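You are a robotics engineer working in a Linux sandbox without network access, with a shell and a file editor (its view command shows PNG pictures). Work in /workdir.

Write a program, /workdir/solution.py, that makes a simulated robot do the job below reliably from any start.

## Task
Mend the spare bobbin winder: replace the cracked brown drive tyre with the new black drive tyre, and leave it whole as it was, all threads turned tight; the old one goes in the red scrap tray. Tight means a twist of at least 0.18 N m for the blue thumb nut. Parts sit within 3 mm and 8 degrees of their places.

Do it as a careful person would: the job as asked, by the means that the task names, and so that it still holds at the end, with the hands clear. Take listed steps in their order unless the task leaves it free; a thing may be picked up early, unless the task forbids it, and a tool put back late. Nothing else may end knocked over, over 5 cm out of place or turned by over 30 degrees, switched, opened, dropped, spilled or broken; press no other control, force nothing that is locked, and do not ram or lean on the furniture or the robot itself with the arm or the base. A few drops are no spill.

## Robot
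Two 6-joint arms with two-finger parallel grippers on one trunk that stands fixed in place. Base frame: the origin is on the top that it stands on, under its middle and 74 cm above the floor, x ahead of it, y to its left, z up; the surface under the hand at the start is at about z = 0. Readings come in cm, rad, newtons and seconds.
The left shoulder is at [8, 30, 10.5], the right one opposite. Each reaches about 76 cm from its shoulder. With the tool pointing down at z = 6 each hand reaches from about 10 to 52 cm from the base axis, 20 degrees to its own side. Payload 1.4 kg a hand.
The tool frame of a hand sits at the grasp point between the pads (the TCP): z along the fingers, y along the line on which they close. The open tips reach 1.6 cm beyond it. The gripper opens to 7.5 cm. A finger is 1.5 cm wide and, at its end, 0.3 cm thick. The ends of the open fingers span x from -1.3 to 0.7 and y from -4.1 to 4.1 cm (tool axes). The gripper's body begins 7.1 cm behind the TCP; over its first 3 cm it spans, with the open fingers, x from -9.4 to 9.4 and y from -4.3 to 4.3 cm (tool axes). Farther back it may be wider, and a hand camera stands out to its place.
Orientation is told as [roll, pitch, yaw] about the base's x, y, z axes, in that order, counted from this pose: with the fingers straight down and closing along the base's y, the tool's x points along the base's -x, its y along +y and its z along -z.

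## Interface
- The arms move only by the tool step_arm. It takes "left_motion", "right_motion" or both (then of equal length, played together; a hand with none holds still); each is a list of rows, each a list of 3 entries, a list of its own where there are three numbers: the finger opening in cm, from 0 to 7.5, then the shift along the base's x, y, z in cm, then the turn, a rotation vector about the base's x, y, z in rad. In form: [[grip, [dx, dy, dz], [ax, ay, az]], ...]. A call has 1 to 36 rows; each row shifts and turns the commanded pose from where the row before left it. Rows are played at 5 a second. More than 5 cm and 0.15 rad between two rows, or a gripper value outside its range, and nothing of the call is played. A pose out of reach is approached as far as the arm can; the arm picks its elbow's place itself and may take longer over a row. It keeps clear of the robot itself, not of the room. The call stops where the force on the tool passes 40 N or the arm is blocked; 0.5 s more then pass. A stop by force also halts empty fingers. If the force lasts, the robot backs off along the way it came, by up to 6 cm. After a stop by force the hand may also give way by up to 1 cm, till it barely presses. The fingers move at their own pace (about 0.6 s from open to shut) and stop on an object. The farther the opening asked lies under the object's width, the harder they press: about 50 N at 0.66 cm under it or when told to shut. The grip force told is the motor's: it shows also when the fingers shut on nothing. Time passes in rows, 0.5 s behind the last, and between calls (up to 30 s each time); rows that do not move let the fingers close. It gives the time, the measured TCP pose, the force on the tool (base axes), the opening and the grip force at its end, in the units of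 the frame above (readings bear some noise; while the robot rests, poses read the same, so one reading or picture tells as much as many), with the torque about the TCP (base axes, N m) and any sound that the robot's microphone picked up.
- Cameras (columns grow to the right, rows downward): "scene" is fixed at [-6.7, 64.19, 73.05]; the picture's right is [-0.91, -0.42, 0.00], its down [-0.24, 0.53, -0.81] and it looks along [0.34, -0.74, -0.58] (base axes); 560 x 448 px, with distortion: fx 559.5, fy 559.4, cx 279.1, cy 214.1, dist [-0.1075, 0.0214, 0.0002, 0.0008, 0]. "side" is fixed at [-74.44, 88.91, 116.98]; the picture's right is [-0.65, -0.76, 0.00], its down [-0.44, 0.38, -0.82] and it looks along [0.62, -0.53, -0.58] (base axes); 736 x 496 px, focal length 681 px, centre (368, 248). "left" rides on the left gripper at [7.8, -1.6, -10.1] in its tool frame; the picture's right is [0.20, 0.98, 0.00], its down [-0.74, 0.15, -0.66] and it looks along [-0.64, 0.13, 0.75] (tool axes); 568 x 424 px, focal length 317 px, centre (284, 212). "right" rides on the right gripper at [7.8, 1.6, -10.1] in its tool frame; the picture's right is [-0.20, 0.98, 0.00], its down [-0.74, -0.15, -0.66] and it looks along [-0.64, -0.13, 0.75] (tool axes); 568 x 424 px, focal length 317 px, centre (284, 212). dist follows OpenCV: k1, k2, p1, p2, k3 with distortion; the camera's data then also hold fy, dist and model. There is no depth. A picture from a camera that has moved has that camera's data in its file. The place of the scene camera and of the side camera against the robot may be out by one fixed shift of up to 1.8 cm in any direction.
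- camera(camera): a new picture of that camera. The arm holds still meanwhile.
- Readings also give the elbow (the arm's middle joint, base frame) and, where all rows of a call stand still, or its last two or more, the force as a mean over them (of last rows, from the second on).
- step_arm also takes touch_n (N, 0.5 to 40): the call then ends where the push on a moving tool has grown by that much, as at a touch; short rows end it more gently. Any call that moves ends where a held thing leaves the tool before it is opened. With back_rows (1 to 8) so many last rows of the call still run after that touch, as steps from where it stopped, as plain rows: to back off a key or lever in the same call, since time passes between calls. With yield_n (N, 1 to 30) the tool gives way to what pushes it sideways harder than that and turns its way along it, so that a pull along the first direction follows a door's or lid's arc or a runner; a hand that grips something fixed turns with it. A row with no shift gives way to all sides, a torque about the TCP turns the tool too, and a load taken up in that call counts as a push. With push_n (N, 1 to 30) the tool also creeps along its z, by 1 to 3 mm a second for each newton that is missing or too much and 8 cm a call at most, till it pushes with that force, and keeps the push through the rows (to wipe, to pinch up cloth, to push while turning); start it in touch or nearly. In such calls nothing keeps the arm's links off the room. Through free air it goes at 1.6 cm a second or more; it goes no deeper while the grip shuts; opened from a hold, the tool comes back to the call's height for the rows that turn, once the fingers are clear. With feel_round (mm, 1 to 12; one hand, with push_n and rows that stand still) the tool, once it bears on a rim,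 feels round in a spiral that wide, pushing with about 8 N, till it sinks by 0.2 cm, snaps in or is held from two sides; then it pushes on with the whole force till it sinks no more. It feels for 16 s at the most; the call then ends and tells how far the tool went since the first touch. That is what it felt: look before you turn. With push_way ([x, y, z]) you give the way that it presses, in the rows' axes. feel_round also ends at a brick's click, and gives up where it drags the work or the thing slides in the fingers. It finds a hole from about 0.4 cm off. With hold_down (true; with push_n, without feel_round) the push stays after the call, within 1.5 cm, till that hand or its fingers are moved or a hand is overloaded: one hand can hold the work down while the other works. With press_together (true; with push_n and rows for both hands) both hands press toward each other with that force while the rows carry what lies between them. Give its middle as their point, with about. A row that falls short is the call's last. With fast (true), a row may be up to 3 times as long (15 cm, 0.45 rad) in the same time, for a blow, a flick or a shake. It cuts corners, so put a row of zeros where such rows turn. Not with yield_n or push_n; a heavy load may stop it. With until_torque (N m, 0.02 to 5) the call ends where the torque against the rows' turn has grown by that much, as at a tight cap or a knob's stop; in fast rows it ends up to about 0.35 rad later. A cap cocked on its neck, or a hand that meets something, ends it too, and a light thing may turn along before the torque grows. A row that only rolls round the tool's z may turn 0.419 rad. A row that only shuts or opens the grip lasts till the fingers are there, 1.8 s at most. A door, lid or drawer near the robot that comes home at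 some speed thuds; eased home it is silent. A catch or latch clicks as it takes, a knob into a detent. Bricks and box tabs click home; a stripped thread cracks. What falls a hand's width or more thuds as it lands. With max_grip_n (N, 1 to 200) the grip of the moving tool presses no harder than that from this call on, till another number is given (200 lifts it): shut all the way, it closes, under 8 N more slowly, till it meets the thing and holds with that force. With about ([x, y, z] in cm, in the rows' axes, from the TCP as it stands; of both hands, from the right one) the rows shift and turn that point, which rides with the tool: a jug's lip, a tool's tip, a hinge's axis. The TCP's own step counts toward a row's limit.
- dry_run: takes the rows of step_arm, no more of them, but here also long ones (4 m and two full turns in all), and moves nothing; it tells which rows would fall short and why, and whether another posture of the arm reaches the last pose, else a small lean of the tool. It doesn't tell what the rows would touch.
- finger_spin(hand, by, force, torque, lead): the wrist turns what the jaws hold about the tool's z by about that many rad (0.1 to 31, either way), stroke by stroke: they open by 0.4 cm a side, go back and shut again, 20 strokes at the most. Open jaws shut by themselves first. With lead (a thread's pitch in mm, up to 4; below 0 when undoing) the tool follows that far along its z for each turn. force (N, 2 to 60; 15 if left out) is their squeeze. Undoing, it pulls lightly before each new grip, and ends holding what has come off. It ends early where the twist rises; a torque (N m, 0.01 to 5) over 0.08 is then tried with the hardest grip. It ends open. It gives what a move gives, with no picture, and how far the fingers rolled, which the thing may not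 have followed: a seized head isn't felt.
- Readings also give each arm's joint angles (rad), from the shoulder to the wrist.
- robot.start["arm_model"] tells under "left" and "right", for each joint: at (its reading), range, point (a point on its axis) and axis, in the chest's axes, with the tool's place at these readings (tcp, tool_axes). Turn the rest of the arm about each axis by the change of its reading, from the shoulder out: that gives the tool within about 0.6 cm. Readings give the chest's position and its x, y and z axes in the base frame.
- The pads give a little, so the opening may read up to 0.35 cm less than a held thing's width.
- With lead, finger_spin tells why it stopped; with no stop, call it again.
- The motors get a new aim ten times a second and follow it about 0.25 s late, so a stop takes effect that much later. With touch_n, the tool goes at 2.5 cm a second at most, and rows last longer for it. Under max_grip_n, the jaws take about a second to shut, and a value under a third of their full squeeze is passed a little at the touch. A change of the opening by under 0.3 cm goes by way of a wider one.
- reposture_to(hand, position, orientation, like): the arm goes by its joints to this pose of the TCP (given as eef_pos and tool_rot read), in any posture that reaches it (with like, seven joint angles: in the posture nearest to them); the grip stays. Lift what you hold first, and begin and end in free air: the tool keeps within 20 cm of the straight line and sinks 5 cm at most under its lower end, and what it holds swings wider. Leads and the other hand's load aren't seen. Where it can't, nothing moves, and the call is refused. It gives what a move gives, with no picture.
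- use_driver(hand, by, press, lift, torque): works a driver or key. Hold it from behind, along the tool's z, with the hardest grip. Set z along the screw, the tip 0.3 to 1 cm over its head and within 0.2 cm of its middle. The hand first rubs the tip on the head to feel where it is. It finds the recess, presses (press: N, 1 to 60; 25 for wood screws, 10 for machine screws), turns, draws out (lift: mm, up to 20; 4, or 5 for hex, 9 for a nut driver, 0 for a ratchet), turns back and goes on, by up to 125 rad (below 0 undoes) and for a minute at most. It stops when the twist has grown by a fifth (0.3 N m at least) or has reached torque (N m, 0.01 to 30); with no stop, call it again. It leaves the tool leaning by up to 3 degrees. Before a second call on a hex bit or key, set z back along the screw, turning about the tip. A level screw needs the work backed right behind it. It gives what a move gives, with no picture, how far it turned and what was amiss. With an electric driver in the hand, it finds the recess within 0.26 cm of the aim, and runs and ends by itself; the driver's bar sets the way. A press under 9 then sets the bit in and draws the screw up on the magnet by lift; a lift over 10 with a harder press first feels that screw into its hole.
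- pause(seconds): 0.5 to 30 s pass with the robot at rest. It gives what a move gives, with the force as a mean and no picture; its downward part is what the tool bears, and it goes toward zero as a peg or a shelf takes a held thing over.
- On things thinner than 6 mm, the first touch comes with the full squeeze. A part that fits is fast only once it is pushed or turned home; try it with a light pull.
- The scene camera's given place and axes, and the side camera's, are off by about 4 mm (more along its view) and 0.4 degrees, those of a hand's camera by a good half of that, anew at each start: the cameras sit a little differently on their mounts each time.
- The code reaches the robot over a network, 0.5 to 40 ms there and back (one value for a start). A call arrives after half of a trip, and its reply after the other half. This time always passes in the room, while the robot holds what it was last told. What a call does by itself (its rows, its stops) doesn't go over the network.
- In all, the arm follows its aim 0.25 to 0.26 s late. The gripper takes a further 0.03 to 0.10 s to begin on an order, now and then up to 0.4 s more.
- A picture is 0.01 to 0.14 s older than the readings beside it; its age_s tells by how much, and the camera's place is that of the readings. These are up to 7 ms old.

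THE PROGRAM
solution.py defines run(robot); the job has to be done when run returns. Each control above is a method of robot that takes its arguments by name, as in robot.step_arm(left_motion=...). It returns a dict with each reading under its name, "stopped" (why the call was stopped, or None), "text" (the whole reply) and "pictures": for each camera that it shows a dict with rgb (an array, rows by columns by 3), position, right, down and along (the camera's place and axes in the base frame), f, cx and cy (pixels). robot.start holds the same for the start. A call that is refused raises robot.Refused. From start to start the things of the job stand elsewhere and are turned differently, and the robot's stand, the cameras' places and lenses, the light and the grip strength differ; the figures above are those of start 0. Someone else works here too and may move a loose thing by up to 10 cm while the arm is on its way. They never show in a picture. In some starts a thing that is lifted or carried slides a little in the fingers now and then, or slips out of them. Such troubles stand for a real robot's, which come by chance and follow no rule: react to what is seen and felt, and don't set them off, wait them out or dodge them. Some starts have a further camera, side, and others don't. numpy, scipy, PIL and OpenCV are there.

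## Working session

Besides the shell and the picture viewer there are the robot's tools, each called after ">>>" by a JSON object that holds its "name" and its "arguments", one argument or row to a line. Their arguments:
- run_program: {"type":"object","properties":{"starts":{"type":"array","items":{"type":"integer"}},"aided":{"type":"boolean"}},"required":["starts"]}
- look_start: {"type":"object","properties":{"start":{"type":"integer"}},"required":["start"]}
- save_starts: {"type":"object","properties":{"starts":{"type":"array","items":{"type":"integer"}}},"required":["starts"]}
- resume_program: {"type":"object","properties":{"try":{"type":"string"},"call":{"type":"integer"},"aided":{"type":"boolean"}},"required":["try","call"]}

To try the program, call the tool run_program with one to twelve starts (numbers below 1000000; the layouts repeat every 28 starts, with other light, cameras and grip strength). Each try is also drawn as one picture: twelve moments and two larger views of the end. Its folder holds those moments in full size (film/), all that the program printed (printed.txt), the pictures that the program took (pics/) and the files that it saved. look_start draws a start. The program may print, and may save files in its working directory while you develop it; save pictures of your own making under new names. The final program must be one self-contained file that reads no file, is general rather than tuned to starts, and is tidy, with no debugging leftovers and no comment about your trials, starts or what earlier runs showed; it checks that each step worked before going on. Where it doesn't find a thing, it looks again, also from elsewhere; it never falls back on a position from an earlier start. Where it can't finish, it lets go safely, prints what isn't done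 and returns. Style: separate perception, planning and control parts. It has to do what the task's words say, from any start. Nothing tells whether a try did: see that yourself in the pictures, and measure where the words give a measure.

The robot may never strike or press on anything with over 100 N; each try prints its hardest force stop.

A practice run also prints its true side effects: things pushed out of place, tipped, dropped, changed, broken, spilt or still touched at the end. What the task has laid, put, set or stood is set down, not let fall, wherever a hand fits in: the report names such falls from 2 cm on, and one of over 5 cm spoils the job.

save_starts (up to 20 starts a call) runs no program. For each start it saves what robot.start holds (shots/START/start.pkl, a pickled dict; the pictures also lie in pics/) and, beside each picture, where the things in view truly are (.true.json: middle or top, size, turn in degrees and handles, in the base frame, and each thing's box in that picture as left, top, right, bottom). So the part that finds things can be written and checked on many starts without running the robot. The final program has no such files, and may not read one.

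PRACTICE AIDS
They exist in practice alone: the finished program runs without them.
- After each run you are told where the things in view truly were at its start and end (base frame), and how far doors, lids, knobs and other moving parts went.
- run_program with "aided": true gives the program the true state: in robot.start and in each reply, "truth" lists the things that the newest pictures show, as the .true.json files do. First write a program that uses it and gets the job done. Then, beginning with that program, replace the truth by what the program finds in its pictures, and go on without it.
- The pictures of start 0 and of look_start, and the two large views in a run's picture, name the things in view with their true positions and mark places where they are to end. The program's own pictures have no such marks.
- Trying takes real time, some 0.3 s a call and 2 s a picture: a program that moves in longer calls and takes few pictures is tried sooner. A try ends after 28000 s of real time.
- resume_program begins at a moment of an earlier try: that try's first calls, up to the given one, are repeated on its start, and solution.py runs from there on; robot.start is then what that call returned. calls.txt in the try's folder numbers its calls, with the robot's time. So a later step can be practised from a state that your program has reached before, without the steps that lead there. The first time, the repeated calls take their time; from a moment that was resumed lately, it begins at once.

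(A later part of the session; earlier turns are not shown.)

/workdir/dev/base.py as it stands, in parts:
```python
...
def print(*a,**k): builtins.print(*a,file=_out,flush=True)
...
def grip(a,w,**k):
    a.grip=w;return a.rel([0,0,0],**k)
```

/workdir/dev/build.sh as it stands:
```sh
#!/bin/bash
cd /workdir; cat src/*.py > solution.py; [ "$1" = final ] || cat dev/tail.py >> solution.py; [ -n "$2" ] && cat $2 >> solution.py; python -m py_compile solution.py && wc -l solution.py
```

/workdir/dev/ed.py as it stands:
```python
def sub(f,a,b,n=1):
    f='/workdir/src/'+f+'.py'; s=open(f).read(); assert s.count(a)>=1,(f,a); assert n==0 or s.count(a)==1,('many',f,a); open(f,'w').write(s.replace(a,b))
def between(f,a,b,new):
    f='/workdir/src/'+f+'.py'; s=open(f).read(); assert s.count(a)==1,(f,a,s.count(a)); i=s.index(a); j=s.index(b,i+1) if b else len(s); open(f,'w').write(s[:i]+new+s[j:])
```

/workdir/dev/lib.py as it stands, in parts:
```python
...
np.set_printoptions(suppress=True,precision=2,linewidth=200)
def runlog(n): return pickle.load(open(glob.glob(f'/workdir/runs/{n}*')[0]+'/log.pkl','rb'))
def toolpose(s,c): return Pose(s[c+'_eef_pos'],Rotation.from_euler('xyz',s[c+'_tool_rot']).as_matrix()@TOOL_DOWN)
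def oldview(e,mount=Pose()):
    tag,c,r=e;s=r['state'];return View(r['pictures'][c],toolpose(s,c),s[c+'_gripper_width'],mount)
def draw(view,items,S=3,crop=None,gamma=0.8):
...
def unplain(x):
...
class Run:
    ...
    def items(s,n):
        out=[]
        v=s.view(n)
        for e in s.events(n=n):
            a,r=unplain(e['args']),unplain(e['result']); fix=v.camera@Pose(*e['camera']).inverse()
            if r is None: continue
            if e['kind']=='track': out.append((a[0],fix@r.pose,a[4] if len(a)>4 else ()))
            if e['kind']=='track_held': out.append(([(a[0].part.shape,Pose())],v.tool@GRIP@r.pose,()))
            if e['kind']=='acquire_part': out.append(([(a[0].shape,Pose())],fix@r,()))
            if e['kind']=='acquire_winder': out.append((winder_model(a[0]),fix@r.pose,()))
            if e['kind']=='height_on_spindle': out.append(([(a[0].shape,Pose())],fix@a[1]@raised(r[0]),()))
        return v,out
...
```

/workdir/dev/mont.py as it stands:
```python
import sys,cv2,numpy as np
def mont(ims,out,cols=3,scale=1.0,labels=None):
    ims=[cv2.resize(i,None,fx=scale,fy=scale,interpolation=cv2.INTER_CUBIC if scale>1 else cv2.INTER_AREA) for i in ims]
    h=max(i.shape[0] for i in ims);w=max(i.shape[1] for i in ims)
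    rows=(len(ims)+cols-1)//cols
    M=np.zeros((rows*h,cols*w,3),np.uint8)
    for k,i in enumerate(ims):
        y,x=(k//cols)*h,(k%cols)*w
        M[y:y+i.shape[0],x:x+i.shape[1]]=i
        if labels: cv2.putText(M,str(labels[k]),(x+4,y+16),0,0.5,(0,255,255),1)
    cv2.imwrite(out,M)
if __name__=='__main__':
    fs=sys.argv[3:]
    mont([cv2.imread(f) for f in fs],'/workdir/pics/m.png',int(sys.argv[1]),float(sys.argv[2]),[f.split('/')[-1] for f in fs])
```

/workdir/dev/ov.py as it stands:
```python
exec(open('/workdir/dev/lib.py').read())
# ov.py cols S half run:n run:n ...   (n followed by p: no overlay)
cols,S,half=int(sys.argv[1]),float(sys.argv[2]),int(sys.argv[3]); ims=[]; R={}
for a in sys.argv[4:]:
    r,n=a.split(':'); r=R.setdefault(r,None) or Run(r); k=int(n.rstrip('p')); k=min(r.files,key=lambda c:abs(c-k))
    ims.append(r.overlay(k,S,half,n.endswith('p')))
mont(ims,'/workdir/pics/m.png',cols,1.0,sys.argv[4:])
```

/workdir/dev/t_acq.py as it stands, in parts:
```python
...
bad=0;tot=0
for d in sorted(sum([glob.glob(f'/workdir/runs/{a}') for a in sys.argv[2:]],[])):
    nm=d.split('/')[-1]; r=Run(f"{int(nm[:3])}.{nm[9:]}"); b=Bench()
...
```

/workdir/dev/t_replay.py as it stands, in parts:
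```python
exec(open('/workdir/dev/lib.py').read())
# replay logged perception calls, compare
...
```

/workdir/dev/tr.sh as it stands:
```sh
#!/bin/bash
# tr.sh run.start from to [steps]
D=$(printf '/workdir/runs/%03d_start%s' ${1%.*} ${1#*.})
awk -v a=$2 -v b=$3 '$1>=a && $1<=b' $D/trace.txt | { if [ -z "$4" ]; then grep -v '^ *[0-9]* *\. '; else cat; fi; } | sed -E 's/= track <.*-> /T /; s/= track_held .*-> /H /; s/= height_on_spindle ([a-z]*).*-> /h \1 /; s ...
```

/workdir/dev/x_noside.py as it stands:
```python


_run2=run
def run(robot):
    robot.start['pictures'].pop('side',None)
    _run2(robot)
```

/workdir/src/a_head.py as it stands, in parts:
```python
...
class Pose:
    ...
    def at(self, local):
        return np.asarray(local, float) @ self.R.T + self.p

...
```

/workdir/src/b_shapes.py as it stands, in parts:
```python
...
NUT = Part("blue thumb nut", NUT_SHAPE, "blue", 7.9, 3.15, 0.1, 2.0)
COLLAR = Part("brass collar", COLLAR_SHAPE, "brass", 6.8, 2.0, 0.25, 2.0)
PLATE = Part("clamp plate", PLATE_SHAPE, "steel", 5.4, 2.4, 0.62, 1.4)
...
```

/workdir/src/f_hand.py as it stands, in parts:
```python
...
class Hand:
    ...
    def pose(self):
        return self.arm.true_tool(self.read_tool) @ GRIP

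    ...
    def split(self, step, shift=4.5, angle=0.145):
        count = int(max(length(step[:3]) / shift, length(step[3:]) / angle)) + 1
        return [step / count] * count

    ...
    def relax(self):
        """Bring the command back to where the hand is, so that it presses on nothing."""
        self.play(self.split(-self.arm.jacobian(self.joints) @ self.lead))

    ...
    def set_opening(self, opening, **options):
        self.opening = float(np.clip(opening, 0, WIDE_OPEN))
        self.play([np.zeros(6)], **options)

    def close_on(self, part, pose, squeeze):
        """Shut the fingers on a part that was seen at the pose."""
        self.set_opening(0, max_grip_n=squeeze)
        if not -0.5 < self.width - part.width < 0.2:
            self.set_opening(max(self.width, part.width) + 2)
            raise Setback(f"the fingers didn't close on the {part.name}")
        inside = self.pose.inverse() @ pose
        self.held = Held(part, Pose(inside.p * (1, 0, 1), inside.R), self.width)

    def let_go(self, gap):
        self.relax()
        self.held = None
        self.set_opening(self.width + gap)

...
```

```bash
cd /workdir && grep -n "TRUE.* pl\[" runs/015_start120/trace.txt | cut -c1-200 | tail -8; n=$(grep "take off the brass" runs/015_start120/trace.txt | head -1 | awk '{print $1}'); W=210 dev/tr.sh 15.120 $((n)) $((n+18)) s
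```

```text
300: 140       TRUE pl[25.8,11.0,7.3]y-111.0t0 co[25.8,11.0,8.6]y-111.0t0 old[25.7,11.0,6.0]y-110.0t0
304: 141        TRUE pl[25.7,11.0,7.7]y-111.0t0 co[25.7,11.0,9.0]y-111.0t0
306: 142        TRUE pl[25.7,11.0,8.3]y-110.0t0 co[25.7,11.0,9.5]y-110.0t0
308: 143        TRUE pl[25.7,11.0,8.9]y-110.0t0 co[25.7,11.0,10.1]y-110.0t0
310: 144        TRUE pl[25.7,11.1,9.5]y-110.0t1 co[25.7,11.1,10.8]y-110.0t1
312: 145        TRUE pl[25.7,11.1,10.1]y-110.0t1 co[25.7,11.1,11.3]y-110.0t1
320: 147       TRUE pl[25.7,11.1,10.1]y-110.0t0 co[25.7,11.1,11.4]y-110.0t0
324: 148       TRUE pl[26.8,7.0,5.5]y123.0t152 co[21.8,-4.2,4.5]y-138.0t41
 133 . L 3r g4.3 d[.14,-.08,5.21] r[-.01,-.01,.00] -> [36.62,12.00,7.41] [-.05,-.23,-.84] F[-1, 0, -1] T[-.01,-.04,-.03] w4.30/0 
 133 < attempt True
 133 > attempt take off the brass collar collar
 133 > lay_aside collar
 133 > fetch collar L
 133 > take_off collar
 133 > reach_round collar -.77
 133 > hover -.77
 133 > travel L <25.55,11.07,12.70 y-.77>
 134 . L 13r g7.5 d[-11.64,-.49,6.27] r[.02,.01,.08] -> [25.20,11.35,14.35] [-.04,-.22,-.77] F[3, -1, 1] T[.00,.06,-.01] w7.50/0 
 135 T <25.83,10.81,1.19 y-1.80 a-.010,.005>q.85n535
 136 . L 3r g4.0 d[.15,-.22,-3.51] r[-.00,-.01,.01] -> [25.30,11.15,10.97] [-.04,-.23,-.76] F[1, -1, 1] T[.06,-.01,.02] w5.00/0 
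 137 T <25.72,10.90,1.08 y-1.80 a.002,-.003>q.84n523
 138 . L 1r g4.0 d[.22,.19,-1.66] r[.02,.01,-.00] -> [25.46,11.20,9.65] [-.04,-.22,-.76] F[0, 0, 2] T[.03,.02,.03] w4.00/0 
 139 T <25.86,10.90,1.16 y-1.79 a.002,.001>q.83n530
 139 > close_on L collar <25.88,10.91,8.00 y-1.79> 30.00
 140 . L 1r g.0 d[.00,.00,.00] r[.00,.00,.00] {'max_grip_n': 30.0} -> [25.42,11.22,9.46] [-.04,-.21,-.76] F[0, 0, 2] T[.01,.03,-.05] w2.15/26 
 140 TRUE pl[25.8,11.0,7.3]y-111.0t0 co[25.8,11.0,8.6]y-111.0t0 old[25.7,11.0,6.0]y-110.0t0
 140 > draw_off 
 140 > feel_along L [.00,.00,1.00] 2.30 .60
 141 . L 1r g.0 d[.07,-.08,1.42] r[-.01,-.01,-.00] -> [25.43,11.31,9.92] [-.04,-.21,-.76] F[0, 1, -3] T[.00,.01,-.01] w2.15/26 
 141 TRUE pl[25.7,11.0,7.7]y-111.0t0 co[25.7,11.0,9.0]y-111.0t0
 142 . L 1r g.0 d[.00,.00,.60] r[.00,.00,.00] -> [25.45,11.31,10.51] [-.04,-.21,-.76] F[-1, 0, -3] T[.03,-.05,.04] w2.15/26 
 142 TRUE pl[25.7,11.0,8.3]y-110.0t0 co[25.7,11.0,9.5]y-110.0t0
 143 . L 1r g.0 d[.00,.00,.60] r[.00,.00,.00] -> [25.48,11.30,11.10] [-.04,-.21,-.76] F[-1, 0, -3] T[-.02,-.03,.00] w2.14/26 
 143 TRUE pl[25.7,11.0,8.9]y-110.0t0 co[25.7,11.0,10.1]y-110.0t0
 144 . L 1r g.0 d[.00,.00,.60] r[.00,.00,.00] -> [25.45,11.28,11.71] [-.04,-.21,-.76] F[0, 0, -3] T[-.03,.04,-.04] w2.13/32 
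 144 TRUE pl[25.7,11.1,9.5]y-110.0t1 co[25.7,11.1,10.8]y-110.0t1
 145 . L 1r g.0 d[.00,.00,.60] r[.00,.00,.00] -> [25.47,11.29,12.30] [-.04,-.21,-.76] F[-1, 0, -2] T[-.01,-.03,-.01] w2.13/32 
 145 TRUE pl[25.7,11.1,10.1]y-110.0t1 co[25.7,11.1,11.3]y-110.0t1
 145 < feel_along False
 146 H <.20,.02,.08 y-1.02 a-.011,.010>q.73n82
 146 > park L
 146 = plan_parking brown -> [36.00,1.80,1.20] [1.6s]
 146 = plan_parking collar -> [21.60,-4.20,1.20] [.8s]
 146 > carry_over L [21.60,-4.20,1.20]
 146 > feasible L
 147 TRUE pl[25.7,11.1,10.1]y-110.0t0 co[25.7,11.1,11.4]y-110.0t0
 147 < feasible <21.60,-4.20,1.45 y-1.14 a.005,-.010>
 147 > travel L <21.50,-4.02,4.62 y-1.14 a.005,-.010>
 148 . L 15r g.0 d[-4.26,-15.46,-7.04] r[-.00,.02,-.37] -> [21.25,-3.61,6.03] [-.04,-.21,-1.13] F[-1, 1, -1] T[.03,.01,.00] w1.78/30 
 148 TRUE pl[26.8,7.0,5.5]y123.0t152 co[21.8,-4.2,4.5]y-138.0t41
 149 H <-.00,.00,-.31 y-1.02 a.118,-.001>q.31n72
 149 > set_down L [21.60,-4.20,1.20]
 150 . L 2r g.0 d[-.07,.68,-3.04] r[.02,.01,.00] -> [21.34,-3.57,3.75] [-.04,-.20,-1.13] F[-1, 0, 6] T[-.03,-.03,.01] w1.78/30 
 150 TRUE co[21.8,-4.3,2.2]y-138.0t42
 150 > feel_along L [-.00,-.00,-1.00] 3.20
 151 . L 1r g.0 d[.02,-.03,-.24] r[-.00,-.00,.00] -> [21.34,-3.58,3.75] [-.04,-.20,-1.13] F[1, 0, 6] T[-.02,-.03,.01] w1.78/30 
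```

```bash
cd /workdir && cat > dev/t_grip.py <<'E'
exec(open('/workdir/dev/lib.py').read())
import re
R={}
for d in sorted(sum([glob.glob(f'/workdir/runs/{a}') for a in sys.argv[1:]],[])):
    L=pickle.load(open(d+'/log.pkl','rb')); S={e['n']:e for e in L if e['kind']=='step'}; H={e['n']:e for e in L if e['kind']=='track_held'}
    for l in open(d+'/trace.txt'):
        m=re.match(r' *(\d+) +> close_on (.) (\w+) <[^,]*,[^,]*,([\d.]+)',l)
        if not m or int(m[1])+1 not in S: continue
        n=int(m[1])+1; e=S[n]; side=e['side']; p=S[max(k for k in S if k<n)]
        creep=np.subtract(e['reply'][side+'_eef_pos'],p['reply'][side+'_eef_pos']); last=sum(r[1][2] for r in p['rows'][-1:])
        k=[k for k in H if n<k<n+14]; h=unplain(H[k[0]]['result']) if k and not(m[3]=='nut' and float(m[4])>4.6) else None
        R.setdefault((m[3],float(m[4])>4.6),[]).append((e['reply'][side+'_gripper_width'],creep[2],-h.pose.p[2] if h else np.nan,h.pose.p[0] if h else np.nan,h.quality if h else np.nan,last,d[14:]+':'+str(n)))
for k,v in sorted(R.items()):
    a=np.array([x[:6] for x in v]); print(k,len(v))
    for i,nm in enumerate(('width','creep','tip','x','q')):
        if np.isfinite(a[:,i]).any(): print('   ',nm,np.nanpercentile(a[:,i],[0,3,10,50,90,97,100]).round(2))
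pickle.dump(R,open('/tmp/grip.pkl','wb'))
E
python dev/t_grip.py '01[0-35]*'
```

```text
('black', False) 48
    width [5.34 5.34 5.36 5.42 5.5  5.51 5.52]
    creep [-0.1  -0.05 -0.02  0.    0.02  0.07  0.21]
    tip [-0.58 -0.55 -0.25  0.04  0.12  0.19  0.25]
    x [-0.26 -0.17 -0.12  0.06  0.24  0.31  0.56]
    q [0.56 0.71 0.75 0.83 0.85 0.86 0.86]
('brown', False) 16
    width [5.42 5.43 5.45 5.48 5.51 5.52 5.53]
    creep [-0.02 -0.02 -0.01  0.01  0.02  0.03  0.03]
    tip [-0.83 -0.67 -0.29  0.    0.07  0.07  0.08]
    x [-0.2  -0.16 -0.1   0.07  0.24  0.32  0.38]
    q [0.81 0.83 0.84 0.86 0.89 0.9  0.9 ]
('brown', True) 45
    width [5.35 5.36 5.39 5.48 5.51 5.51 5.53]
    creep [-0.39 -0.33 -0.22  0.01  0.16  0.23  0.28]
    tip [-0.41 -0.37 -0.31 -0.06  0.13  0.19  0.27]
    x [-0.32 -0.17 -0.1   0.    0.14  0.2   0.27]
    q [0.77 0.78 0.81 0.84 0.86 0.87 0.87]
('collar', False) 45
    width [1.76 1.76 1.77 1.84 1.9  1.91 1.91]
    creep [-0.05 -0.02 -0.01  0.    0.02  0.04  0.04]
    tip [0.03 0.04 0.08 0.13 0.17 0.2  0.24]
    x [-0.49 -0.24 -0.19  0.01  0.2   0.29  0.35]
    q [0.85 0.86 0.87 0.9  0.92 0.93 0.94]
('collar', True) 48
    width [1.77 1.77 1.78 1.86 1.91 2.03 2.15]
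    creep [-0.3  -0.28 -0.21 -0.05  0.02  0.11  0.28]
    tip [-0.08 -0.03  0.03  0.12  0.27  0.35  0.38]
    x [-0.28 -0.14 -0.11  0.02  0.11  0.19  0.21]
    q [0.73 0.8  0.84 0.89 0.92 0.92 0.94]
('nut', False) 46
    width [3.02 3.02 3.04 3.08 3.12 3.12 3.12]
    creep [-0.13 -0.05 -0.02  0.    0.01  0.01  0.02]
    tip [-0.09 -0.07 -0.05 -0.01  0.02  0.03  0.06]
    x [-0.28 -0.16 -0.12  0.02  0.25  0.34  0.46]
    q [0.67 0.83 0.84 0.9  0.92 0.92 0.93]
('nut', True) 1075
    width [3.02 3.04 3.04 3.08 3.1  3.12 3.12]
    creep [-0.39 -0.08 -0.05  0.    0.05  0.08  0.28]
('plate', False) 46
    width [2.17 2.17 2.17 2.22 2.32 2.33 2.33]
    creep [-0.02 -0.01 -0.01  0.02  0.03  0.06  0.06]
    tip [0.41 0.44 0.44 0.47 0.52 0.62 0.69]
    x [-0.36 -0.25 -0.22 -0.05  0.09  0.22  0.23]
    q [0.85 0.85 0.88 0.9  0.93 0.94 0.95]
('plate', True) 52
    width [0.76 2.16 2.17 2.27 2.32 2.33 2.33]
    creep [-0.27 -0.18 -0.13 -0.    0.1   0.22  0.31]
    tip [0.4  0.42 0.43 0.54 0.69 0.72 0.86]
    x [-0.11 -0.11 -0.06  0.    0.11  0.16  0.2 ]
    q [0.12 0.76 0.79 0.86 0.89 0.9  0.91]
```

```bash
cd /workdir && cat > /tmp/c.py <<'E'
exec(open('/workdir/dev/lib.py').read())
import re
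for nm in sys.argv[1:]:
    r=Run(nm); S={e['n']:e for e in r.log if e['kind']=='step'}; D=[]
    for n,f in r.files.items():
        p=json.load(open(f[:-4]+'.json')); side=f[:-4].split('_')[-1]
        if n-1 in S and S[n-1]['side']==side:
            t=toolpose(S[n-1]['reply'],side); D.append((n,*(p['position']-t.at((7.8,1.6 if side=='right' else -1.6,-10.1)))))
            if n+1 in S and S[n+1]['opts'].get('max_grip_n'):
                c=S[n+1]['reply'][side+'_eef_pos'][2]-t.p[2]
                if abs(c)>.1: print(nm,n,'cam-prev',np.round(D[-1][1:],2),'creep',round(c,2),'last rows',[x[1][2] for x in S[n-1]['rows'][-3:]],'t',S[n-1]['reply']['clock'],S[n+1]['reply']['clock'])
    D=np.array(D); print(np.percentile(D[:,1:],[0,5,50,95,100],axis=0).round(2).T)
E
python /tmp/c.py 15.120 15.130 15.48
```

```text
15.120 50 cam-prev [-0.07 -0.03 -0.05] creep -0.21 last rows [-2.42] t 65.5 67.3
15.120 139 cam-prev [-0.11 -0.09 -0.04] creep -0.19 last rows [-1.66] t 253.5 255.1
15.120 163 cam-prev [-0.07 -0.06 -0.05] creep 0.25 last rows [1.24] t 277.6 279.8
[[-0.11 -0.1  -0.08  0.09  0.09]
 [-0.1  -0.09 -0.05  0.15  0.16]
 [-0.1  -0.08 -0.06 -0.04 -0.03]]
15.130 455 cam-prev [ 0.1  -0.06 -0.05] creep -0.11 last rows [0.51] t 628.9 630.8
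[[-0.17  0.02  0.06  0.1   0.12]
 [-0.1  -0.09 -0.06 -0.01  0.06]
 [-0.09 -0.09 -0.06 -0.04 -0.02]]
15.48 39 cam-prev [-0.05  0.01 -0.07] creep 0.13 last rows [0.35] t 38.4 40.2
15.48 128 cam-prev [-0.08 -0.05 -0.09] creep -0.22 last rows [-1.68] t 228.5 230.2
15.48 182 cam-prev [-0.03 -0.04 -0.07] creep 0.18 last rows [0.42] t 276.6 278.5
[[-0.1  -0.08 -0.06 -0.    0.04]
 [-0.1  -0.09 -0.06 -0.01  0.11]
 [-0.1  -0.09 -0.05 -0.02  0.  ]]
```

```bash
cd /workdir && python - <<'E'
import pickle
R=pickle.load(open('/tmp/grip.pkl','rb'))
print([x for x in R[('collar',True)] if x[0]>1.93])
exec(open('dev/ed.py').read())
sub('f_hand','''        self.set_opening(0, max_grip_n=squeeze)
        if not -0.5 < self.width - part.width < 0.2:''','''        self.relax()
        self.set_opening(0, max_grip_n=squeeze)
        if not -0.5 < self.width - part.width < 0.06:''')
sub('f_hand','''"""Shut the fingers on a part that was seen at the pose."""''','''"""Shut the fingers on a part that was seen at the pose, and check by their opening that they hold it alone."""''')
sub('b_shapes','"brass", 6.8, 2.0, 0.25, 2.0)','"brass", 6.8, 2.0, 0.37, 2.0)')
E
dev/build.sh dev dev/x_noside.py
```

```text
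[(2.12, np.float64(-0.3000000000000007), np.float64(-0.03313051788355495), np.float64(-0.09991460290471808), np.float64(0.9013788242868026), -1.72, '013_start119:127'), (2.15, np.float64(-0.1899999999999995), np.float64(-0.08288048712361014), np.float64(0.2048328211079973), np.float64(0.7267784738517427), -1.66, '015_start120:140')]
2020 solution.py
```

>>> {"name": "run_program", "arguments": {
  "starts": [120,126,141,143,150,155,157,162],
  "aided": true
}}

```text
start 120: the program ran to its end; ended at 597 s after 327 calls; force stops 0; side effects: none; picture: runs/016_start120/film.png
truly, at the start (base frame, cm): spare winder body middle [25.3, 8.9, 5.6], turned -101.0 degrees; black drive tyre middle [14.2, -12.3, 1.8], turned -125.0 degrees; clamp plate middle [25.8, 11.0, 7.3], turned -101.0 degrees; brass collar middle [25.8, 11.0, 8.5], turned -101.0 degrees; blue thumb nut middle [25.8, 11.0, 9.9], turned -101.0 degrees; cracked brown drive tyre middle [25.8, 11.0, 6.0], turned -101.0 degrees; scrap tray top [33.1, -14.2, 1.6], turned -94.0 degrees; tension knob middle [37.2, 28.6, 2.2], turned -90.0 degrees; tension knob middle [43.4, 28.6, 2.2], turned -90.0 degrees; red cone spring middle [37.2, 35.0, 2.9], turned -90.0 degrees; yellow cone spring middle [43.4, 35.0, 2.9], turned -90.0 degrees; tension knob middle [31.0, 28.6, 2.2], turned -90.0 degrees; green cone spring middle [31.0, 35.0, 2.9], turned -90.0 degrees; black release collar middle [37.2, 41.4, 2.4], turned -90.0 degrees; black release collar middle [43.4, 41.4, 2.4], turned -90.0 degrees; black release collar middle [31.0, 41.4, 2.4], turned -90.0 degrees
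truly, at the end (base frame, cm): spare winder body middle [25.3, 8.9, 5.6], turned -101.0 degrees; black drive tyre middle [14.2, -12.3, 1.8], turned -125.0 degrees; clamp plate middle [30.5, 6.8, 3.5], turned -109.0 degrees; brass collar middle [35.9, 5.6, 1.8], turned -132.0 degrees; blue thumb nut middle [36.8, 11.7, 2.0], turned 131.0 degrees; cracked brown drive tyre middle [25.7, 11.0, 6.0], turned -101.0 degrees; scrap tray top [33.1, -14.2, 1.6], turned -94.0 degrees; tension knob middle [37.2, 28.6, 2.2], turned -90.0 degrees; tension knob middle [43.4, 28.6, 2.2], turned -90.0 degrees; red cone spring middle [37.2, 35.0, 2.9], turned -90.0 degrees; yellow cone spring middle [43.4, 35.0, 2.9], turned -90.0 degrees; tension knob middle [31.0, 28.6, 2.2], turned -90.0 degrees; green cone spring middle [31.0, 35.0, 2.9], turned -90.0 degrees; black release collar middle [37.2, 41.4, 2.4], turned -90.0 degrees; black release collar middle [43.4, 41.4, 2.4], turned -90.0 degrees; black release collar middle [31.0, 41.4, 2.4], turned -90.0 degrees
take off the clamp plate: the clamp plate slipped out of the fingers
take off the clamp plate: the clamp plate isn't where it was
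take off the clamp plate: the clamp plate isn't where it was
take off the clamp plate: the right hand can't get at the clamp plate
take off the clamp plate: the right hand can't get at the clamp plate
take off the clamp plate: the right hand can't get at the clamp plate
Not done: take off the clamp plate; lay the old tyre in the scrap tray; fit the new black tyre; fit the clamp plate; fit the brass collar; do up the thumb nut
calls 327 clock 597 real 827

start 126: the program ran to its end; ended at 715 s after 509 calls; force stops 0; side effects: none; picture: runs/016_start126/film.png
truly, at the start (base frame, cm): spare winder body middle [24.8, 3.8, 5.6], turned -59.0 degrees; black drive tyre middle [11.7, 5.7, 1.6], turned 113.0 degrees; clamp plate middle [23.6, 5.7, 7.3], turned -59.0 degrees; brass collar middle [23.6, 5.7, 8.5], turned -59.0 degrees; blue thumb nut middle [23.6, 5.7, 9.9], turned -59.0 degrees; cracked brown drive tyre middle [23.6, 5.7, 6.0], turned -59.0 degrees; scrap tray top [37.1, -14.6, 1.6], turned -83.0 degrees; tension knob middle [37.2, 28.6, 2.2], turned -90.0 degrees; tension knob middle [43.4, 28.6, 2.2], turned -90.0 degrees; red cone spring middle [37.2, 35.0, 2.9], turned -90.0 degrees; yellow cone spring middle [43.4, 35.0, 2.9], turned -90.0 degrees; tension knob middle [31.0, 28.6, 2.2], turned -90.0 degrees; green cone spring middle [31.0, 35.0, 2.9], turned -90.0 degrees; black release collar middle [37.2, 41.4, 2.4], turned -90.0 degrees; black release collar middle [43.4, 41.4, 2.4], turned -90.0 degrees; black release collar middle [31.0, 41.4, 2.4], turned -90.0 degrees
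truly, at the end (base frame, cm): spare winder body middle [24.8, 3.8, 5.6], turned -59.0 degrees; black drive tyre middle [23.6, 5.7, 6.0], turned 176.0 degrees; clamp plate middle [23.6, 5.7, 7.3], turned -63.0 degrees; brass collar middle [23.6, 5.7, 8.5], turned -63.0 degrees; blue thumb nut middle [23.6, 5.7, 9.9], turned -88.0 degrees; cracked brown drive tyre middle [36.7, -14.9, 2.2], turned -88.0 degrees; scrap tray top [37.1, -14.5, 1.6], turned -83.0 degrees; tension knob middle [37.2, 28.6, 2.2], turned -90.0 degrees; tension knob middle [43.4, 28.6, 2.2], turned -90.0 degrees; red cone spring middle [37.2, 35.0, 2.9], turned -90.0 degrees; yellow cone spring middle [43.4, 35.0, 2.9], turned -90.0 degrees; tension knob middle [31.0, 28.6, 2.2], turned -90.0 degrees; green cone spring middle [31.0, 35.0, 2.9], turned -90.0 degrees; black release collar middle [37.2, 41.4, 2.4], turned -90.0 degrees; black release collar middle [43.4, 41.4, 2.4], turned -90.0 degrees; red scrap tray middle [37.1, -14.5, 2.3], turned -83.0 degrees
The winder is mended.
calls 509 clock 715 real 1141

start 141: the program ran to its end; ended at 651 s after 455 calls; force stops 0; side effects: none; picture: runs/016_start141/film.png
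truly, at the start (base frame, cm): spare winder body middle [24.8, 7.4, 5.6], turned -79.0 degrees; black drive tyre middle [23.9, -11.2, 1.8], turned 165.0 degrees; clamp plate middle [24.4, 9.5, 7.3], turned -79.0 degrees; blue thumb nut middle [24.4, 9.5, 9.9], turned -79.0 degrees; cracked brown drive tyre middle [24.4, 9.5, 6.0], turned -79.0 degrees; scrap tray top [34.9, -12.6, 1.6], turned -90.0 degrees; tension knob middle [37.2, 28.6, 2.2], turned -90.0 degrees; tension knob middle [43.4, 28.6, 2.2], turned -90.0 degrees; red cone spring middle [37.2, 35.0, 2.9], turned -90.0 degrees; yellow cone spring middle [43.4, 35.0, 2.9], turned -90.0 degrees; tension knob middle [31.0, 28.6, 2.2], turned -90.0 degrees; green cone spring middle [31.0, 35.0, 2.9], turned -90.0 degrees; black release collar middle [37.2, 41.4, 2.4], turned -90.0 degrees; black release collar middle [43.4, 41.4, 2.4], turned -90.0 degrees; black release collar middle [31.0, 41.4, 2.4], turned -90.0 degrees; tension unit base middle [22.2, 34.4, 4.5], turned -90.0 degrees
truly, at the end (base frame, cm): spare winder body middle [24.8, 7.3, 5.6], turned -80.0 degrees; black drive tyre middle [24.3, 9.5, 6.0], turned 155.0 degrees; clamp plate middle [24.4, 9.5, 7.3], turned -76.0 degrees; brass collar middle [24.4, 9.5, 8.5], turned -55.0 degrees; blue thumb nut middle [24.4, 9.5, 9.9], turned -112.0 degrees; cracked brown drive tyre middle [35.1, -12.7, 2.2], turned -61.0 degrees; scrap tray top [34.9, -12.6, 1.6], turned -90.0 degrees; tension knob middle [37.2, 28.6, 2.2], turned -90.0 degrees; tension knob middle [43.4, 28.6, 2.2], turned -90.0 degrees; red cone spring middle [37.2, 35.0, 2.9], turned -90.0 degrees; yellow cone spring middle [43.4, 35.0, 2.9], turned -90.0 degrees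; tension knob middle [31.0, 28.6, 2.2], turned -90.0 degrees; green cone spring middle [31.0, 35.0, 2.9], turned -90.0 degrees; black release collar middle [43.4, 41.4, 2.4], turned -90.0 degrees; black release collar middle [31.0, 41.4, 2.4], turned -90.0 degrees; tension unit base middle [22.2, 34.4, 4.5], turned -90.0 degrees
The winder is mended.
calls 455 clock 651 real 1069

start 143: the program ran to its end; ended at 717 s after 509 calls; force stops 0; side effects: none; picture: runs/016_start143/film.png
truly, at the start (base frame, cm): spare winder body middle [21.8, 3.5, 5.6], turned -69.0 degrees; black drive tyre middle [27.2, -11.2, 1.8], turned -106.0 degrees; clamp plate middle [21.0, 5.6, 7.3], turned -69.0 degrees; blue thumb nut middle [21.0, 5.6, 9.9], turned -69.0 degrees; cracked brown drive tyre middle [21.0, 5.6, 6.0], turned -69.0 degrees; scrap tray top [37.2, -16.7, 1.6], turned -88.0 degrees; red cone spring middle [42.2, 30.0, 2.9], turned -90.0 degrees; green cone spring middle [36.0, 30.0, 2.9], turned -90.0 degrees; tension knob middle [42.2, 23.6, 2.2], turned -90.0 degrees; tension knob middle [36.0, 23.6, 2.2], turned -90.0 degrees; black release collar middle [42.2, 36.4, 2.4], turned -90.0 degrees; black release collar middle [36.0, 36.4, 2.4], turned -90.0 degrees; yellow cone spring middle [48.4, 30.0, 2.9], turned -90.0 degrees; tension knob middle [48.4, 23.6, 2.2], turned -90.0 degrees; black release collar middle [48.4, 36.4, 2.4], turned -90.0 degrees; tension unit base middle [27.2, 29.4, 4.5], turned -90.0 degrees
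truly, at the end (base frame, cm): spare winder body middle [21.8, 3.5, 5.6], turned -69.0 degrees; black drive tyre middle [21.1, 5.6, 6.0], turned -131.0 degrees; clamp plate middle [21.1, 5.6, 7.3], turned -21.0 degrees; brass collar middle [21.1, 5.6, 8.5], turned -83.0 degrees; blue thumb nut middle [21.0, 5.6, 9.9], turned -106.0 degrees; cracked brown drive tyre middle [37.2, -16.8, 2.2], turned -53.0 degrees; scrap tray top [37.3, -16.7, 1.6], turned -88.0 degrees; red cone spring middle [42.2, 30.0, 2.9], turned -90.0 degrees; green cone spring middle [36.0, 30.0, 2.9], turned -90.0 degrees; tension knob middle [42.2, 23.6, 2.2], turned -90.0 degrees; tension knob middle [36.0, 23.6, 2.2], turned -90.0 degrees; black release collar middle [42.2, 36.4, 2.4], turned -90.0 degrees; black release collar middle [36.0, 36.4, 2.4], turned -90.0 degrees; tension knob middle [48.4, 23.6, 2.2], turned -90.0 degrees; black release collar middle [48.4, 36.4, 2.4], turned -90.0 degrees; tension unit base middle [27.2, 29.4, 4.5], turned -90.0 degrees
The winder is mended.
calls 509 clock 717 real 1203

start 150: the program ran to its end; ended at 881 s after 726 calls; force stops 0; side effects: none; picture: runs/016_start150/film.png
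truly, at the start (base frame, cm): spare winder body middle [36.4, 5.3, 5.6], turned -129.0 degrees; black drive tyre middle [21.7, 9.8, 1.8], turned -156.0 degrees; clamp plate middle [37.8, 7.0, 7.3], turned -129.0 degrees; blue thumb nut middle [37.8, 7.0, 9.9], turned -129.0 degrees; cracked brown drive tyre middle [37.8, 7.0, 6.0], turned -129.0 degrees; scrap tray top [32.2, -10.4, 1.6], turned 174.0 degrees; red cone spring middle [42.2, 30.0, 2.9], turned -90.0 degrees; green cone spring middle [36.0, 30.0, 2.9], turned -90.0 degrees; tension knob middle [42.2, 23.6, 2.2], turned -90.0 degrees; tension knob middle [36.0, 23.6, 2.2], turned -90.0 degrees; black release collar middle [42.2, 36.4, 2.4], turned -90.0 degrees; black release collar middle [36.0, 36.4, 2.4], turned -90.0 degrees; yellow cone spring middle [48.4, 30.0, 2.9], turned -90.0 degrees; tension knob middle [48.4, 23.6, 2.2], turned -90.0 degrees; black release collar middle [48.4, 36.4, 2.4], turned -90.0 degrees; tension unit base middle [27.2, 29.4, 4.5], turned -90.0 degrees
truly, at the end (base frame, cm): spare winder body middle [36.4, 5.3, 5.6], turned -129.0 degrees; black drive tyre middle [37.8, 7.0, 6.0], turned -144.0 degrees; clamp plate middle [37.8, 7.0, 7.3], turned -133.0 degrees; brass collar middle [37.8, 7.0, 8.5], turned -146.0 degrees; blue thumb nut middle [37.8, 7.0, 9.9], turned -110.0 degrees; cracked brown drive tyre middle [32.5, -10.9, 2.2], turned -168.0 degrees; scrap tray top [32.2, -10.4, 1.6], turned 174.0 degrees; red cone spring middle [42.2, 30.0, 2.9], turned -90.0 degrees; green cone spring middle [36.0, 30.0, 2.9], turned -90.0 degrees; tension knob middle [42.2, 23.6, 2.2], turned -90.0 degrees; tension knob middle [36.0, 23.6, 2.2], turned -90.0 degrees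; black release collar middle [42.2, 36.4, 2.4], turned -90.0 degrees; black release collar middle [36.0, 36.4, 2.4], turned -90.0 degrees; yellow cone spring middle [48.4, 30.0, 2.9], turned -90.0 degrees; tension knob middle [48.4, 23.6, 2.2], turned -90.0 degrees; black release collar middle [48.4, 36.4, 2.4], turned -90.0 degrees
The winder is mended.
calls 726 clock 881 real 1535

start 155: the program ran to its end; ended at 681 s after 483 calls; force stops 0; side effects: none; picture: runs/016_start155/film.png
truly, at the start (base frame, cm): spare winder body middle [26.2, -4.1, 5.6], turned -80.0 degrees; black drive tyre middle [16.4, -19.6, 1.8], turned 82.0 degrees; clamp plate middle [25.9, -1.9, 7.3], turned -80.0 degrees; blue thumb nut middle [25.9, -1.9, 9.9], turned -80.0 degrees; cracked brown drive tyre middle [25.9, -1.9, 6.0], turned -80.0 degrees; scrap tray top [35.6, -26.2, 1.6], turned -88.0 degrees; black release collar middle [37.2, 26.4, 2.4], turned -90.0 degrees; tension disc middle [37.2, 32.8, 2.3], turned -90.0 degrees; black release collar middle [43.4, 26.4, 2.4], turned -90.0 degrees; tension disc middle [43.4, 32.8, 2.3], turned -90.0 degrees; red scrap tray middle [35.6, -26.2, 2.3], turned -88.0 degrees; black release collar middle [31.0, 26.4, 2.4], turned -90.0 degrees; tension disc middle [31.0, 32.8, 2.3], turned -90.0 degrees; red cone spring middle [37.2, 20.0, 2.9], turned -90.0 degrees; tension disc middle [37.2, 39.2, 2.3], turned -90.0 degrees; yellow cone spring middle [43.4, 20.0, 2.9], turned -90.0 degrees
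truly, at the end (base frame, cm): spare winder body middle [26.2, -4.1, 5.6], turned -80.0 degrees; black drive tyre middle [25.9, -1.9, 6.0], turned -176.0 degrees; clamp plate middle [25.8, -1.9, 7.3], turned -84.0 degrees; blue thumb nut middle [25.9, -1.9, 9.9], turned -49.0 degrees; cracked brown drive tyre middle [35.8, -26.4, 2.2], turned -128.0 degrees; scrap tray top [35.6, -26.2, 1.6], turned -88.0 degrees; black release collar middle [37.2, 26.4, 2.4], turned -90.0 degrees; tension disc middle [37.2, 32.8, 2.3], turned -90.0 degrees; black release collar middle [43.4, 26.4, 2.4], turned -90.0 degrees; tension disc middle [43.4, 32.8, 2.3], turned -90.0 degrees; red scrap tray middle [35.6, -26.2, 2.3], turned -88.0 degrees; black release collar middle [31.0, 26.4, 2.4], turned -90.0 degrees; tension disc middle [31.0, 32.8, 2.3], turned -90.0 degrees; red cone spring middle [37.2, 20.0, 2.9], turned -90.0 degrees; tension disc middle [37.2, 39.2, 2.3], turned -90.0 degrees; yellow cone spring middle [43.4, 20.0, 2.9], turned -90.0 degrees
The winder is mended.
calls 483 clock 681 real 1104

start 157: the program ran to its end; ended at 762 s after 534 calls; force stops 0; side effects: none; picture: runs/016_start157/film.png
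truly, at the start (base frame, cm): spare winder body middle [29.3, 0.5, 5.6], turned -47.0 degrees; black drive tyre middle [11.3, 2.0, 1.3], turned -120.0 degrees; clamp plate middle [27.8, 2.1, 7.3], turned -47.0 degrees; brass collar middle [27.8, 2.1, 8.5], turned -47.0 degrees; blue thumb nut middle [27.8, 2.1, 9.9], turned -47.0 degrees; cracked brown drive tyre middle [27.8, 2.1, 6.0], turned -47.0 degrees; scrap tray top [36.8, -20.6, 1.6], turned -87.0 degrees; black release collar middle [37.2, 31.4, 2.4], turned -90.0 degrees; black release collar middle [43.4, 31.4, 2.4], turned -90.0 degrees; red cone spring middle [37.2, 25.0, 2.9], turned -90.0 degrees; yellow cone spring middle [43.4, 25.0, 2.9], turned -90.0 degrees; tension disc middle [37.2, 37.8, 2.3], turned -90.0 degrees; black release collar middle [31.0, 31.4, 2.4], turned -90.0 degrees; tension disc middle [43.4, 37.8, 2.3], turned -90.0 degrees; green cone spring middle [31.0, 25.0, 2.9], turned -90.0 degrees; red scrap tray middle [36.8, -20.6, 2.3], turned -87.0 degrees
truly, at the end (base frame, cm): spare winder body middle [29.3, 0.5, 5.6], turned -48.0 degrees; black drive tyre middle [27.8, 2.2, 6.0], turned 92.0 degrees; clamp plate middle [27.8, 2.1, 7.3], turned -49.0 degrees; brass collar middle [27.8, 2.1, 8.5], turned -50.0 degrees; blue thumb nut middle [27.8, 2.1, 9.9], turned -72.0 degrees; cracked brown drive tyre middle [36.7, -20.9, 2.2], turned -131.0 degrees; scrap tray top [36.8, -20.6, 1.6], turned -87.0 degrees; black release collar middle [37.2, 31.4, 2.4], turned -90.0 degrees; black release collar middle [43.4, 31.4, 2.4], turned -90.0 degrees; red cone spring middle [37.2, 25.0, 2.9], turned -90.0 degrees; yellow cone spring middle [43.4, 25.0, 2.9], turned -90.0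 degrees; tension disc middle [37.2, 37.8, 2.3], turned -90.0 degrees; black release collar middle [31.0, 31.4, 2.4], turned -90.0 degrees; tension disc middle [43.4, 37.8, 2.3], turned -90.0 degrees; green cone spring middle [31.0, 25.0, 2.9], turned -90.0 degrees; red scrap tray middle [36.8, -20.6, 2.3], turned -87.0 degrees
lay the old tyre in the scrap tray: the cracked brown tyre isn't where it was
The winder is mended.
calls 534 clock 762 real 1208

start 162: the program ran to its end; ended at 743 s after 562 calls; force stops 0; side effects: none; picture: runs/016_start162/film.png
truly, at the start (base frame, cm): spare winder body middle [39.3, 3.7, 5.6], turned -43.0 degrees; black drive tyre middle [21.4, 0.8, 1.8], turned -100.0 degrees; clamp plate middle [37.7, 5.2, 7.3], turned -43.0 degrees; blue thumb nut middle [37.7, 5.2, 9.9], turned -43.0 degrees; cracked brown drive tyre middle [37.7, 5.2, 6.0], turned -43.0 degrees; scrap tray top [42.2, -15.6, 1.6], turned -92.0 degrees; tension knob middle [42.2, 28.6, 2.2], turned -90.0 degrees; tension knob middle [36.0, 28.6, 2.2], turned -90.0 degrees; red cone spring middle [42.2, 35.0, 2.9], turned -90.0 degrees; green cone spring middle [36.0, 35.0, 2.9], turned -90.0 degrees; tension knob middle [48.4, 28.6, 2.2], turned -90.0 degrees; yellow cone spring middle [48.4, 35.0, 2.9], turned -90.0 degrees; black release collar middle [42.2, 41.4, 2.4], turned -90.0 degrees; black release collar middle [36.0, 41.4, 2.4], turned -90.0 degrees; tension unit base middle [27.2, 34.4, 4.5], turned -90.0 degrees; black release collar middle [48.4, 41.4, 2.4], turned -90.0 degrees
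truly, at the end (base frame, cm): spare winder body middle [39.3, 3.8, 5.6], turned -43.0 degrees; black drive tyre middle [37.8, 5.3, 6.0], turned -44.0 degrees; clamp plate middle [37.8, 5.3, 7.3], turned -45.0 degrees; brass collar middle [37.8, 5.3, 8.5], turned -45.0 degrees; blue thumb nut middle [37.7, 5.3, 9.9], turned 33.0 degrees; cracked brown drive tyre middle [42.4, -15.7, 2.2], turned 11.0 degrees; scrap tray top [42.3, -15.7, 1.6], turned -92.0 degrees; tension knob middle [42.2, 28.6, 2.2], turned -90.0 degrees; tension knob middle [36.0, 28.6, 2.2], turned -90.0 degrees; red cone spring middle [42.2, 35.0, 2.9], turned -90.0 degrees; green cone spring middle [36.0, 35.0, 2.9], turned -90.0 degrees; tension knob middle [48.4, 28.6, 2.2], turned -90.0 degrees; black release collar middle [42.2, 41.4, 2.4], turned -90.0 degrees; black release collar middle [36.0, 41.4, 2.4], turned -90.0 degrees; tension unit base middle [27.2, 34.4, 4.5], turned -90.0 degrees; red scrap tray middle [42.3, -15.7, 2.3], turned -92.0 degrees
The winder is mended.
calls 562 clock 743 real 1293
```

```bash
cd /workdir && n=$(grep SETBACK runs/016_start120/trace.txt | head -1 | awk '{print $1}'); W=250 dev/tr.sh 16.120 $((n-11)) $((n+1)) s | grep -v "TRUE.*t0 *$" | tail -22; grep "TRUE.* pl\[" runs/016_start120/trace.txt | tail -3; grep "SETBACK\|acquire_part plate" runs/016_start120/trace.txt | tr -s ' ' | cut -c1-140; grep -h "STOP.*left\|STOP.*leav\|STOP.*slip" runs/0*/trace.txt | sed 's/.*STOP//' | sort | uniq -c
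```

```text
 180 . L 1r g.0 d[.00,.00,.60] r[.00,.00,.00] -> [25.47,11.20,9.93] [-.04,-.23,-.76] F[-1, 0, -1] T[-.01,-.04,-.02] w2.26/32 
 181 . L 1r g.0 d[.00,.00,.60] r[.00,.00,.00] -> [25.47,11.15,10.49] [-.04,-.22,-.76] F[0, -1, -2] T[-.01,-.06,.03] w2.26/31 
 182 . L 1r g.0 d[.00,.00,.60] r[.00,.00,.00] -> [25.49,11.19,11.07] [-.04,-.22,-.76] F[0, 1, -2] T[-.02,.00,.00] w2.26/32 
 183 . L 1r g.0 d[.00,.00,.60] r[.00,.00,.00] -> [25.51,11.17,11.61] [-.04,-.22,-.76] F[-1, 1, -2] T[-.01,.00,-.01] w2.26/31 
 184 . L 1r g.0 d[.00,.00,.60] r[.00,.00,.00] -> [25.57,11.11,12.28] [-.04,-.23,-.76] F[0, 0, -1] T[.01,-.03,.01] w2.25/31 
 185 . L 1r g.0 d[.00,.00,.60] r[.00,.00,.00] -> [25.55,11.10,13.01] [-.04,-.23,-.76] F[-1, 1, -2] T[-.06,-.02,-.01] w2.25/32 
 185 < feel_along False
 186 H <.04,.00,-.45 y-1.02 a-.007,.000>q.84n120
 186 > park L
 186 = plan_parking brown -> [22.80,-6.60,1.20] [2.5s]
 186 = plan_parking plate -> [34.80,-1.80,1.20] [1.1s]
 186 > carry_over L [34.80,-1.80,1.20]
 186 > feasible L
 187 < feasible <34.80,-1.80,1.82 y-.84 a.005,-.005>
 187 > travel L <34.77,-1.78,5.15 y-.84 a.005,-.005>
 188 . L 14r g.0 d[8.85,-12.77,-6.96] r[.02,.02,-.06] -> [31.05,3.54,9.41] [-.04,-.22,-.80] F[2, -1, 1] T[-.01,-.02,.02] w.00/7 STOP stopped in row 10 (left hand): the held thing left the tool; the commanded pose is now the measured one 
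 189 . L 1r g3.8 d[.00,.00,.00] r[.00,.00,.00] -> [31.04,3.58,9.42] [-.04,-.22,-.80] F[1, -1, 0] T[-.03,-.01,-.01] w3.80/0 
 189 ! SETBACK in travel: the clamp plate slipped out of the fingers
 189 > recover plate
 189 > find_winder 
 189 > sight_winder L [25.81,10.89,1.20]
 189 > look_at [25.81,10.89,7.20] 7.00 L
 185        TRUE pl[25.9,10.9,11.5]y-101.0t0
 187       TRUE pl[25.9,10.9,11.6]y-101.0t0
 188       TRUE pl[30.5,6.8,3.5]y-109.0t63 old[25.7,11.0,6.0]y-101.0t0
 189 ! SETBACK in travel: the clamp plate slipped out of the fingers
 194 ! SETBACK in measure: the clamp plate isn't on the spindle
 202 = acquire_part plate [35.70,-0.00,1.20] 5.00 -> None [1.1s]
 221 = acquire_part plate [13.20,-12.30,1.20] 5.00 -> <14.26,-13.62,2.12 y0.02 a0.023,0.269> [0.7s]
 226 = acquire_part plate [14.26,-13.62,2.12] 12.00 -> None [2.3s]
 226 ! SETBACK in hover_over: the clamp plate isn't where it was
 231 ! SETBACK in measure: the clamp plate isn't on the spindle
 239 = acquire_part plate [35.40,0.30,1.20] 5.00 -> None [1.1s]
 249 = acquire_part plate [15.00,-12.30,1.20] 5.00 -> None [1.7s]
 271 = acquire_part plate [48.30,0.60,1.20] 5.00 -> None [1.8s]
 275 = acquire_part plate [45.60,-14.70,1.20] 5.00 -> None [1.5s]
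 279 = acquire_part plate [30.60,9.30,1.20] 5.00 -> <30.78,4.96,1.23 y0.00 a0.188,-0.347>
 283 = acquire_part plate [30.78,4.96,1.23] 12.00 -> None [1.6s]
 283 ! SETBACK in hover_over: the clamp plate isn't where it was
 288 ! SETBACK in measure: the clamp plate isn't on the spindle
 296 = acquire_part plate [35.40,0.30,1.20] 5.00 -> None [1.2s]
 316 = acquire_part plate [13.20,-11.70,1.20] 5.00 -> <14.08,-12.60,1.65 y-0.02 a-0.019,-0.367> [0.7s]
 319 ! SETBACK in hover_over: the right hand can't get at the clamp plate
 323 ! SETBACK in hover_over: the right hand can't get at the clamp plate
 326 ! SETBACK in hover_over: the right hand can't get at the clamp plate
      4  stopped in row 1 (left hand): the held thing left the tool; the commanded pose is now the measured one 
      1  stopped in row 10 (left hand): the held thing left the tool; the commanded pose is now the measured one 
      1  stopped in row 10 (left hand): the torque grew by the amount asked; the commanded pose is now the measured one 
      2  stopped in row 12 (left hand): the torque grew by the amount asked; the commanded pose is now the measured one 
      2  stopped in row 16 (left hand): the torque grew by the amount asked; the commanded pose is now the measured one 
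      1  stopped in row 18 (left hand): the torque grew by the amount asked; the commanded pose is now the measured one 
      1  stopped in row 21 (left hand): the torque grew by the amount asked; the commanded pose is now the measured one 
      4  stopped in row 23 (left hand): the torque grew by the amount asked; the commanded pose is now the measured one 
      4  stopped in row 24 (left hand): the torque grew by the amount asked; the commanded pose is now the measured one 
      9  stopped in row 25 (left hand): the torque grew by the amount asked; the commanded pose is now the measured one 
      5  stopped in row 26 (left hand): the torque grew by the amount asked; the commanded pose is now the measured one 
      2  stopped in row 27 (left hand): the torque grew by the amount asked; the commanded pose is now the measured one 
      1  stopped in row 28 (left hand): the torque grew by the amount asked; the commanded pose is now the measured one 
      3  stopped in row 3 (left hand): the torque grew by the amount asked; the commanded pose is now the measured one 
      1  stopped in row 4 (left hand): the torque grew by the amount asked; the commanded pose is now the measured one 
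      1  stopped in row 6 (left hand): the torque grew by the amount asked; the commanded pose is now the measured one 
      1  stopped in row 7 (left hand): the torque grew by the amount asked; the commanded pose is now the measured one 
      1  stopped in row 8 (left hand): the torque grew by the amount asked; the commanded pose is now the measured one 
      2  stopped in row 9 (left hand): the torque grew by the amount asked; the commanded pose is now the measured one 
```

```bash
cd /workdir && python dev/ov.py 3 0.8 284 16.120:192p 16.120:197p 16.120:202p 16.120:279p 16.120:283p 15.120:168p
```

```text
(no output)
```

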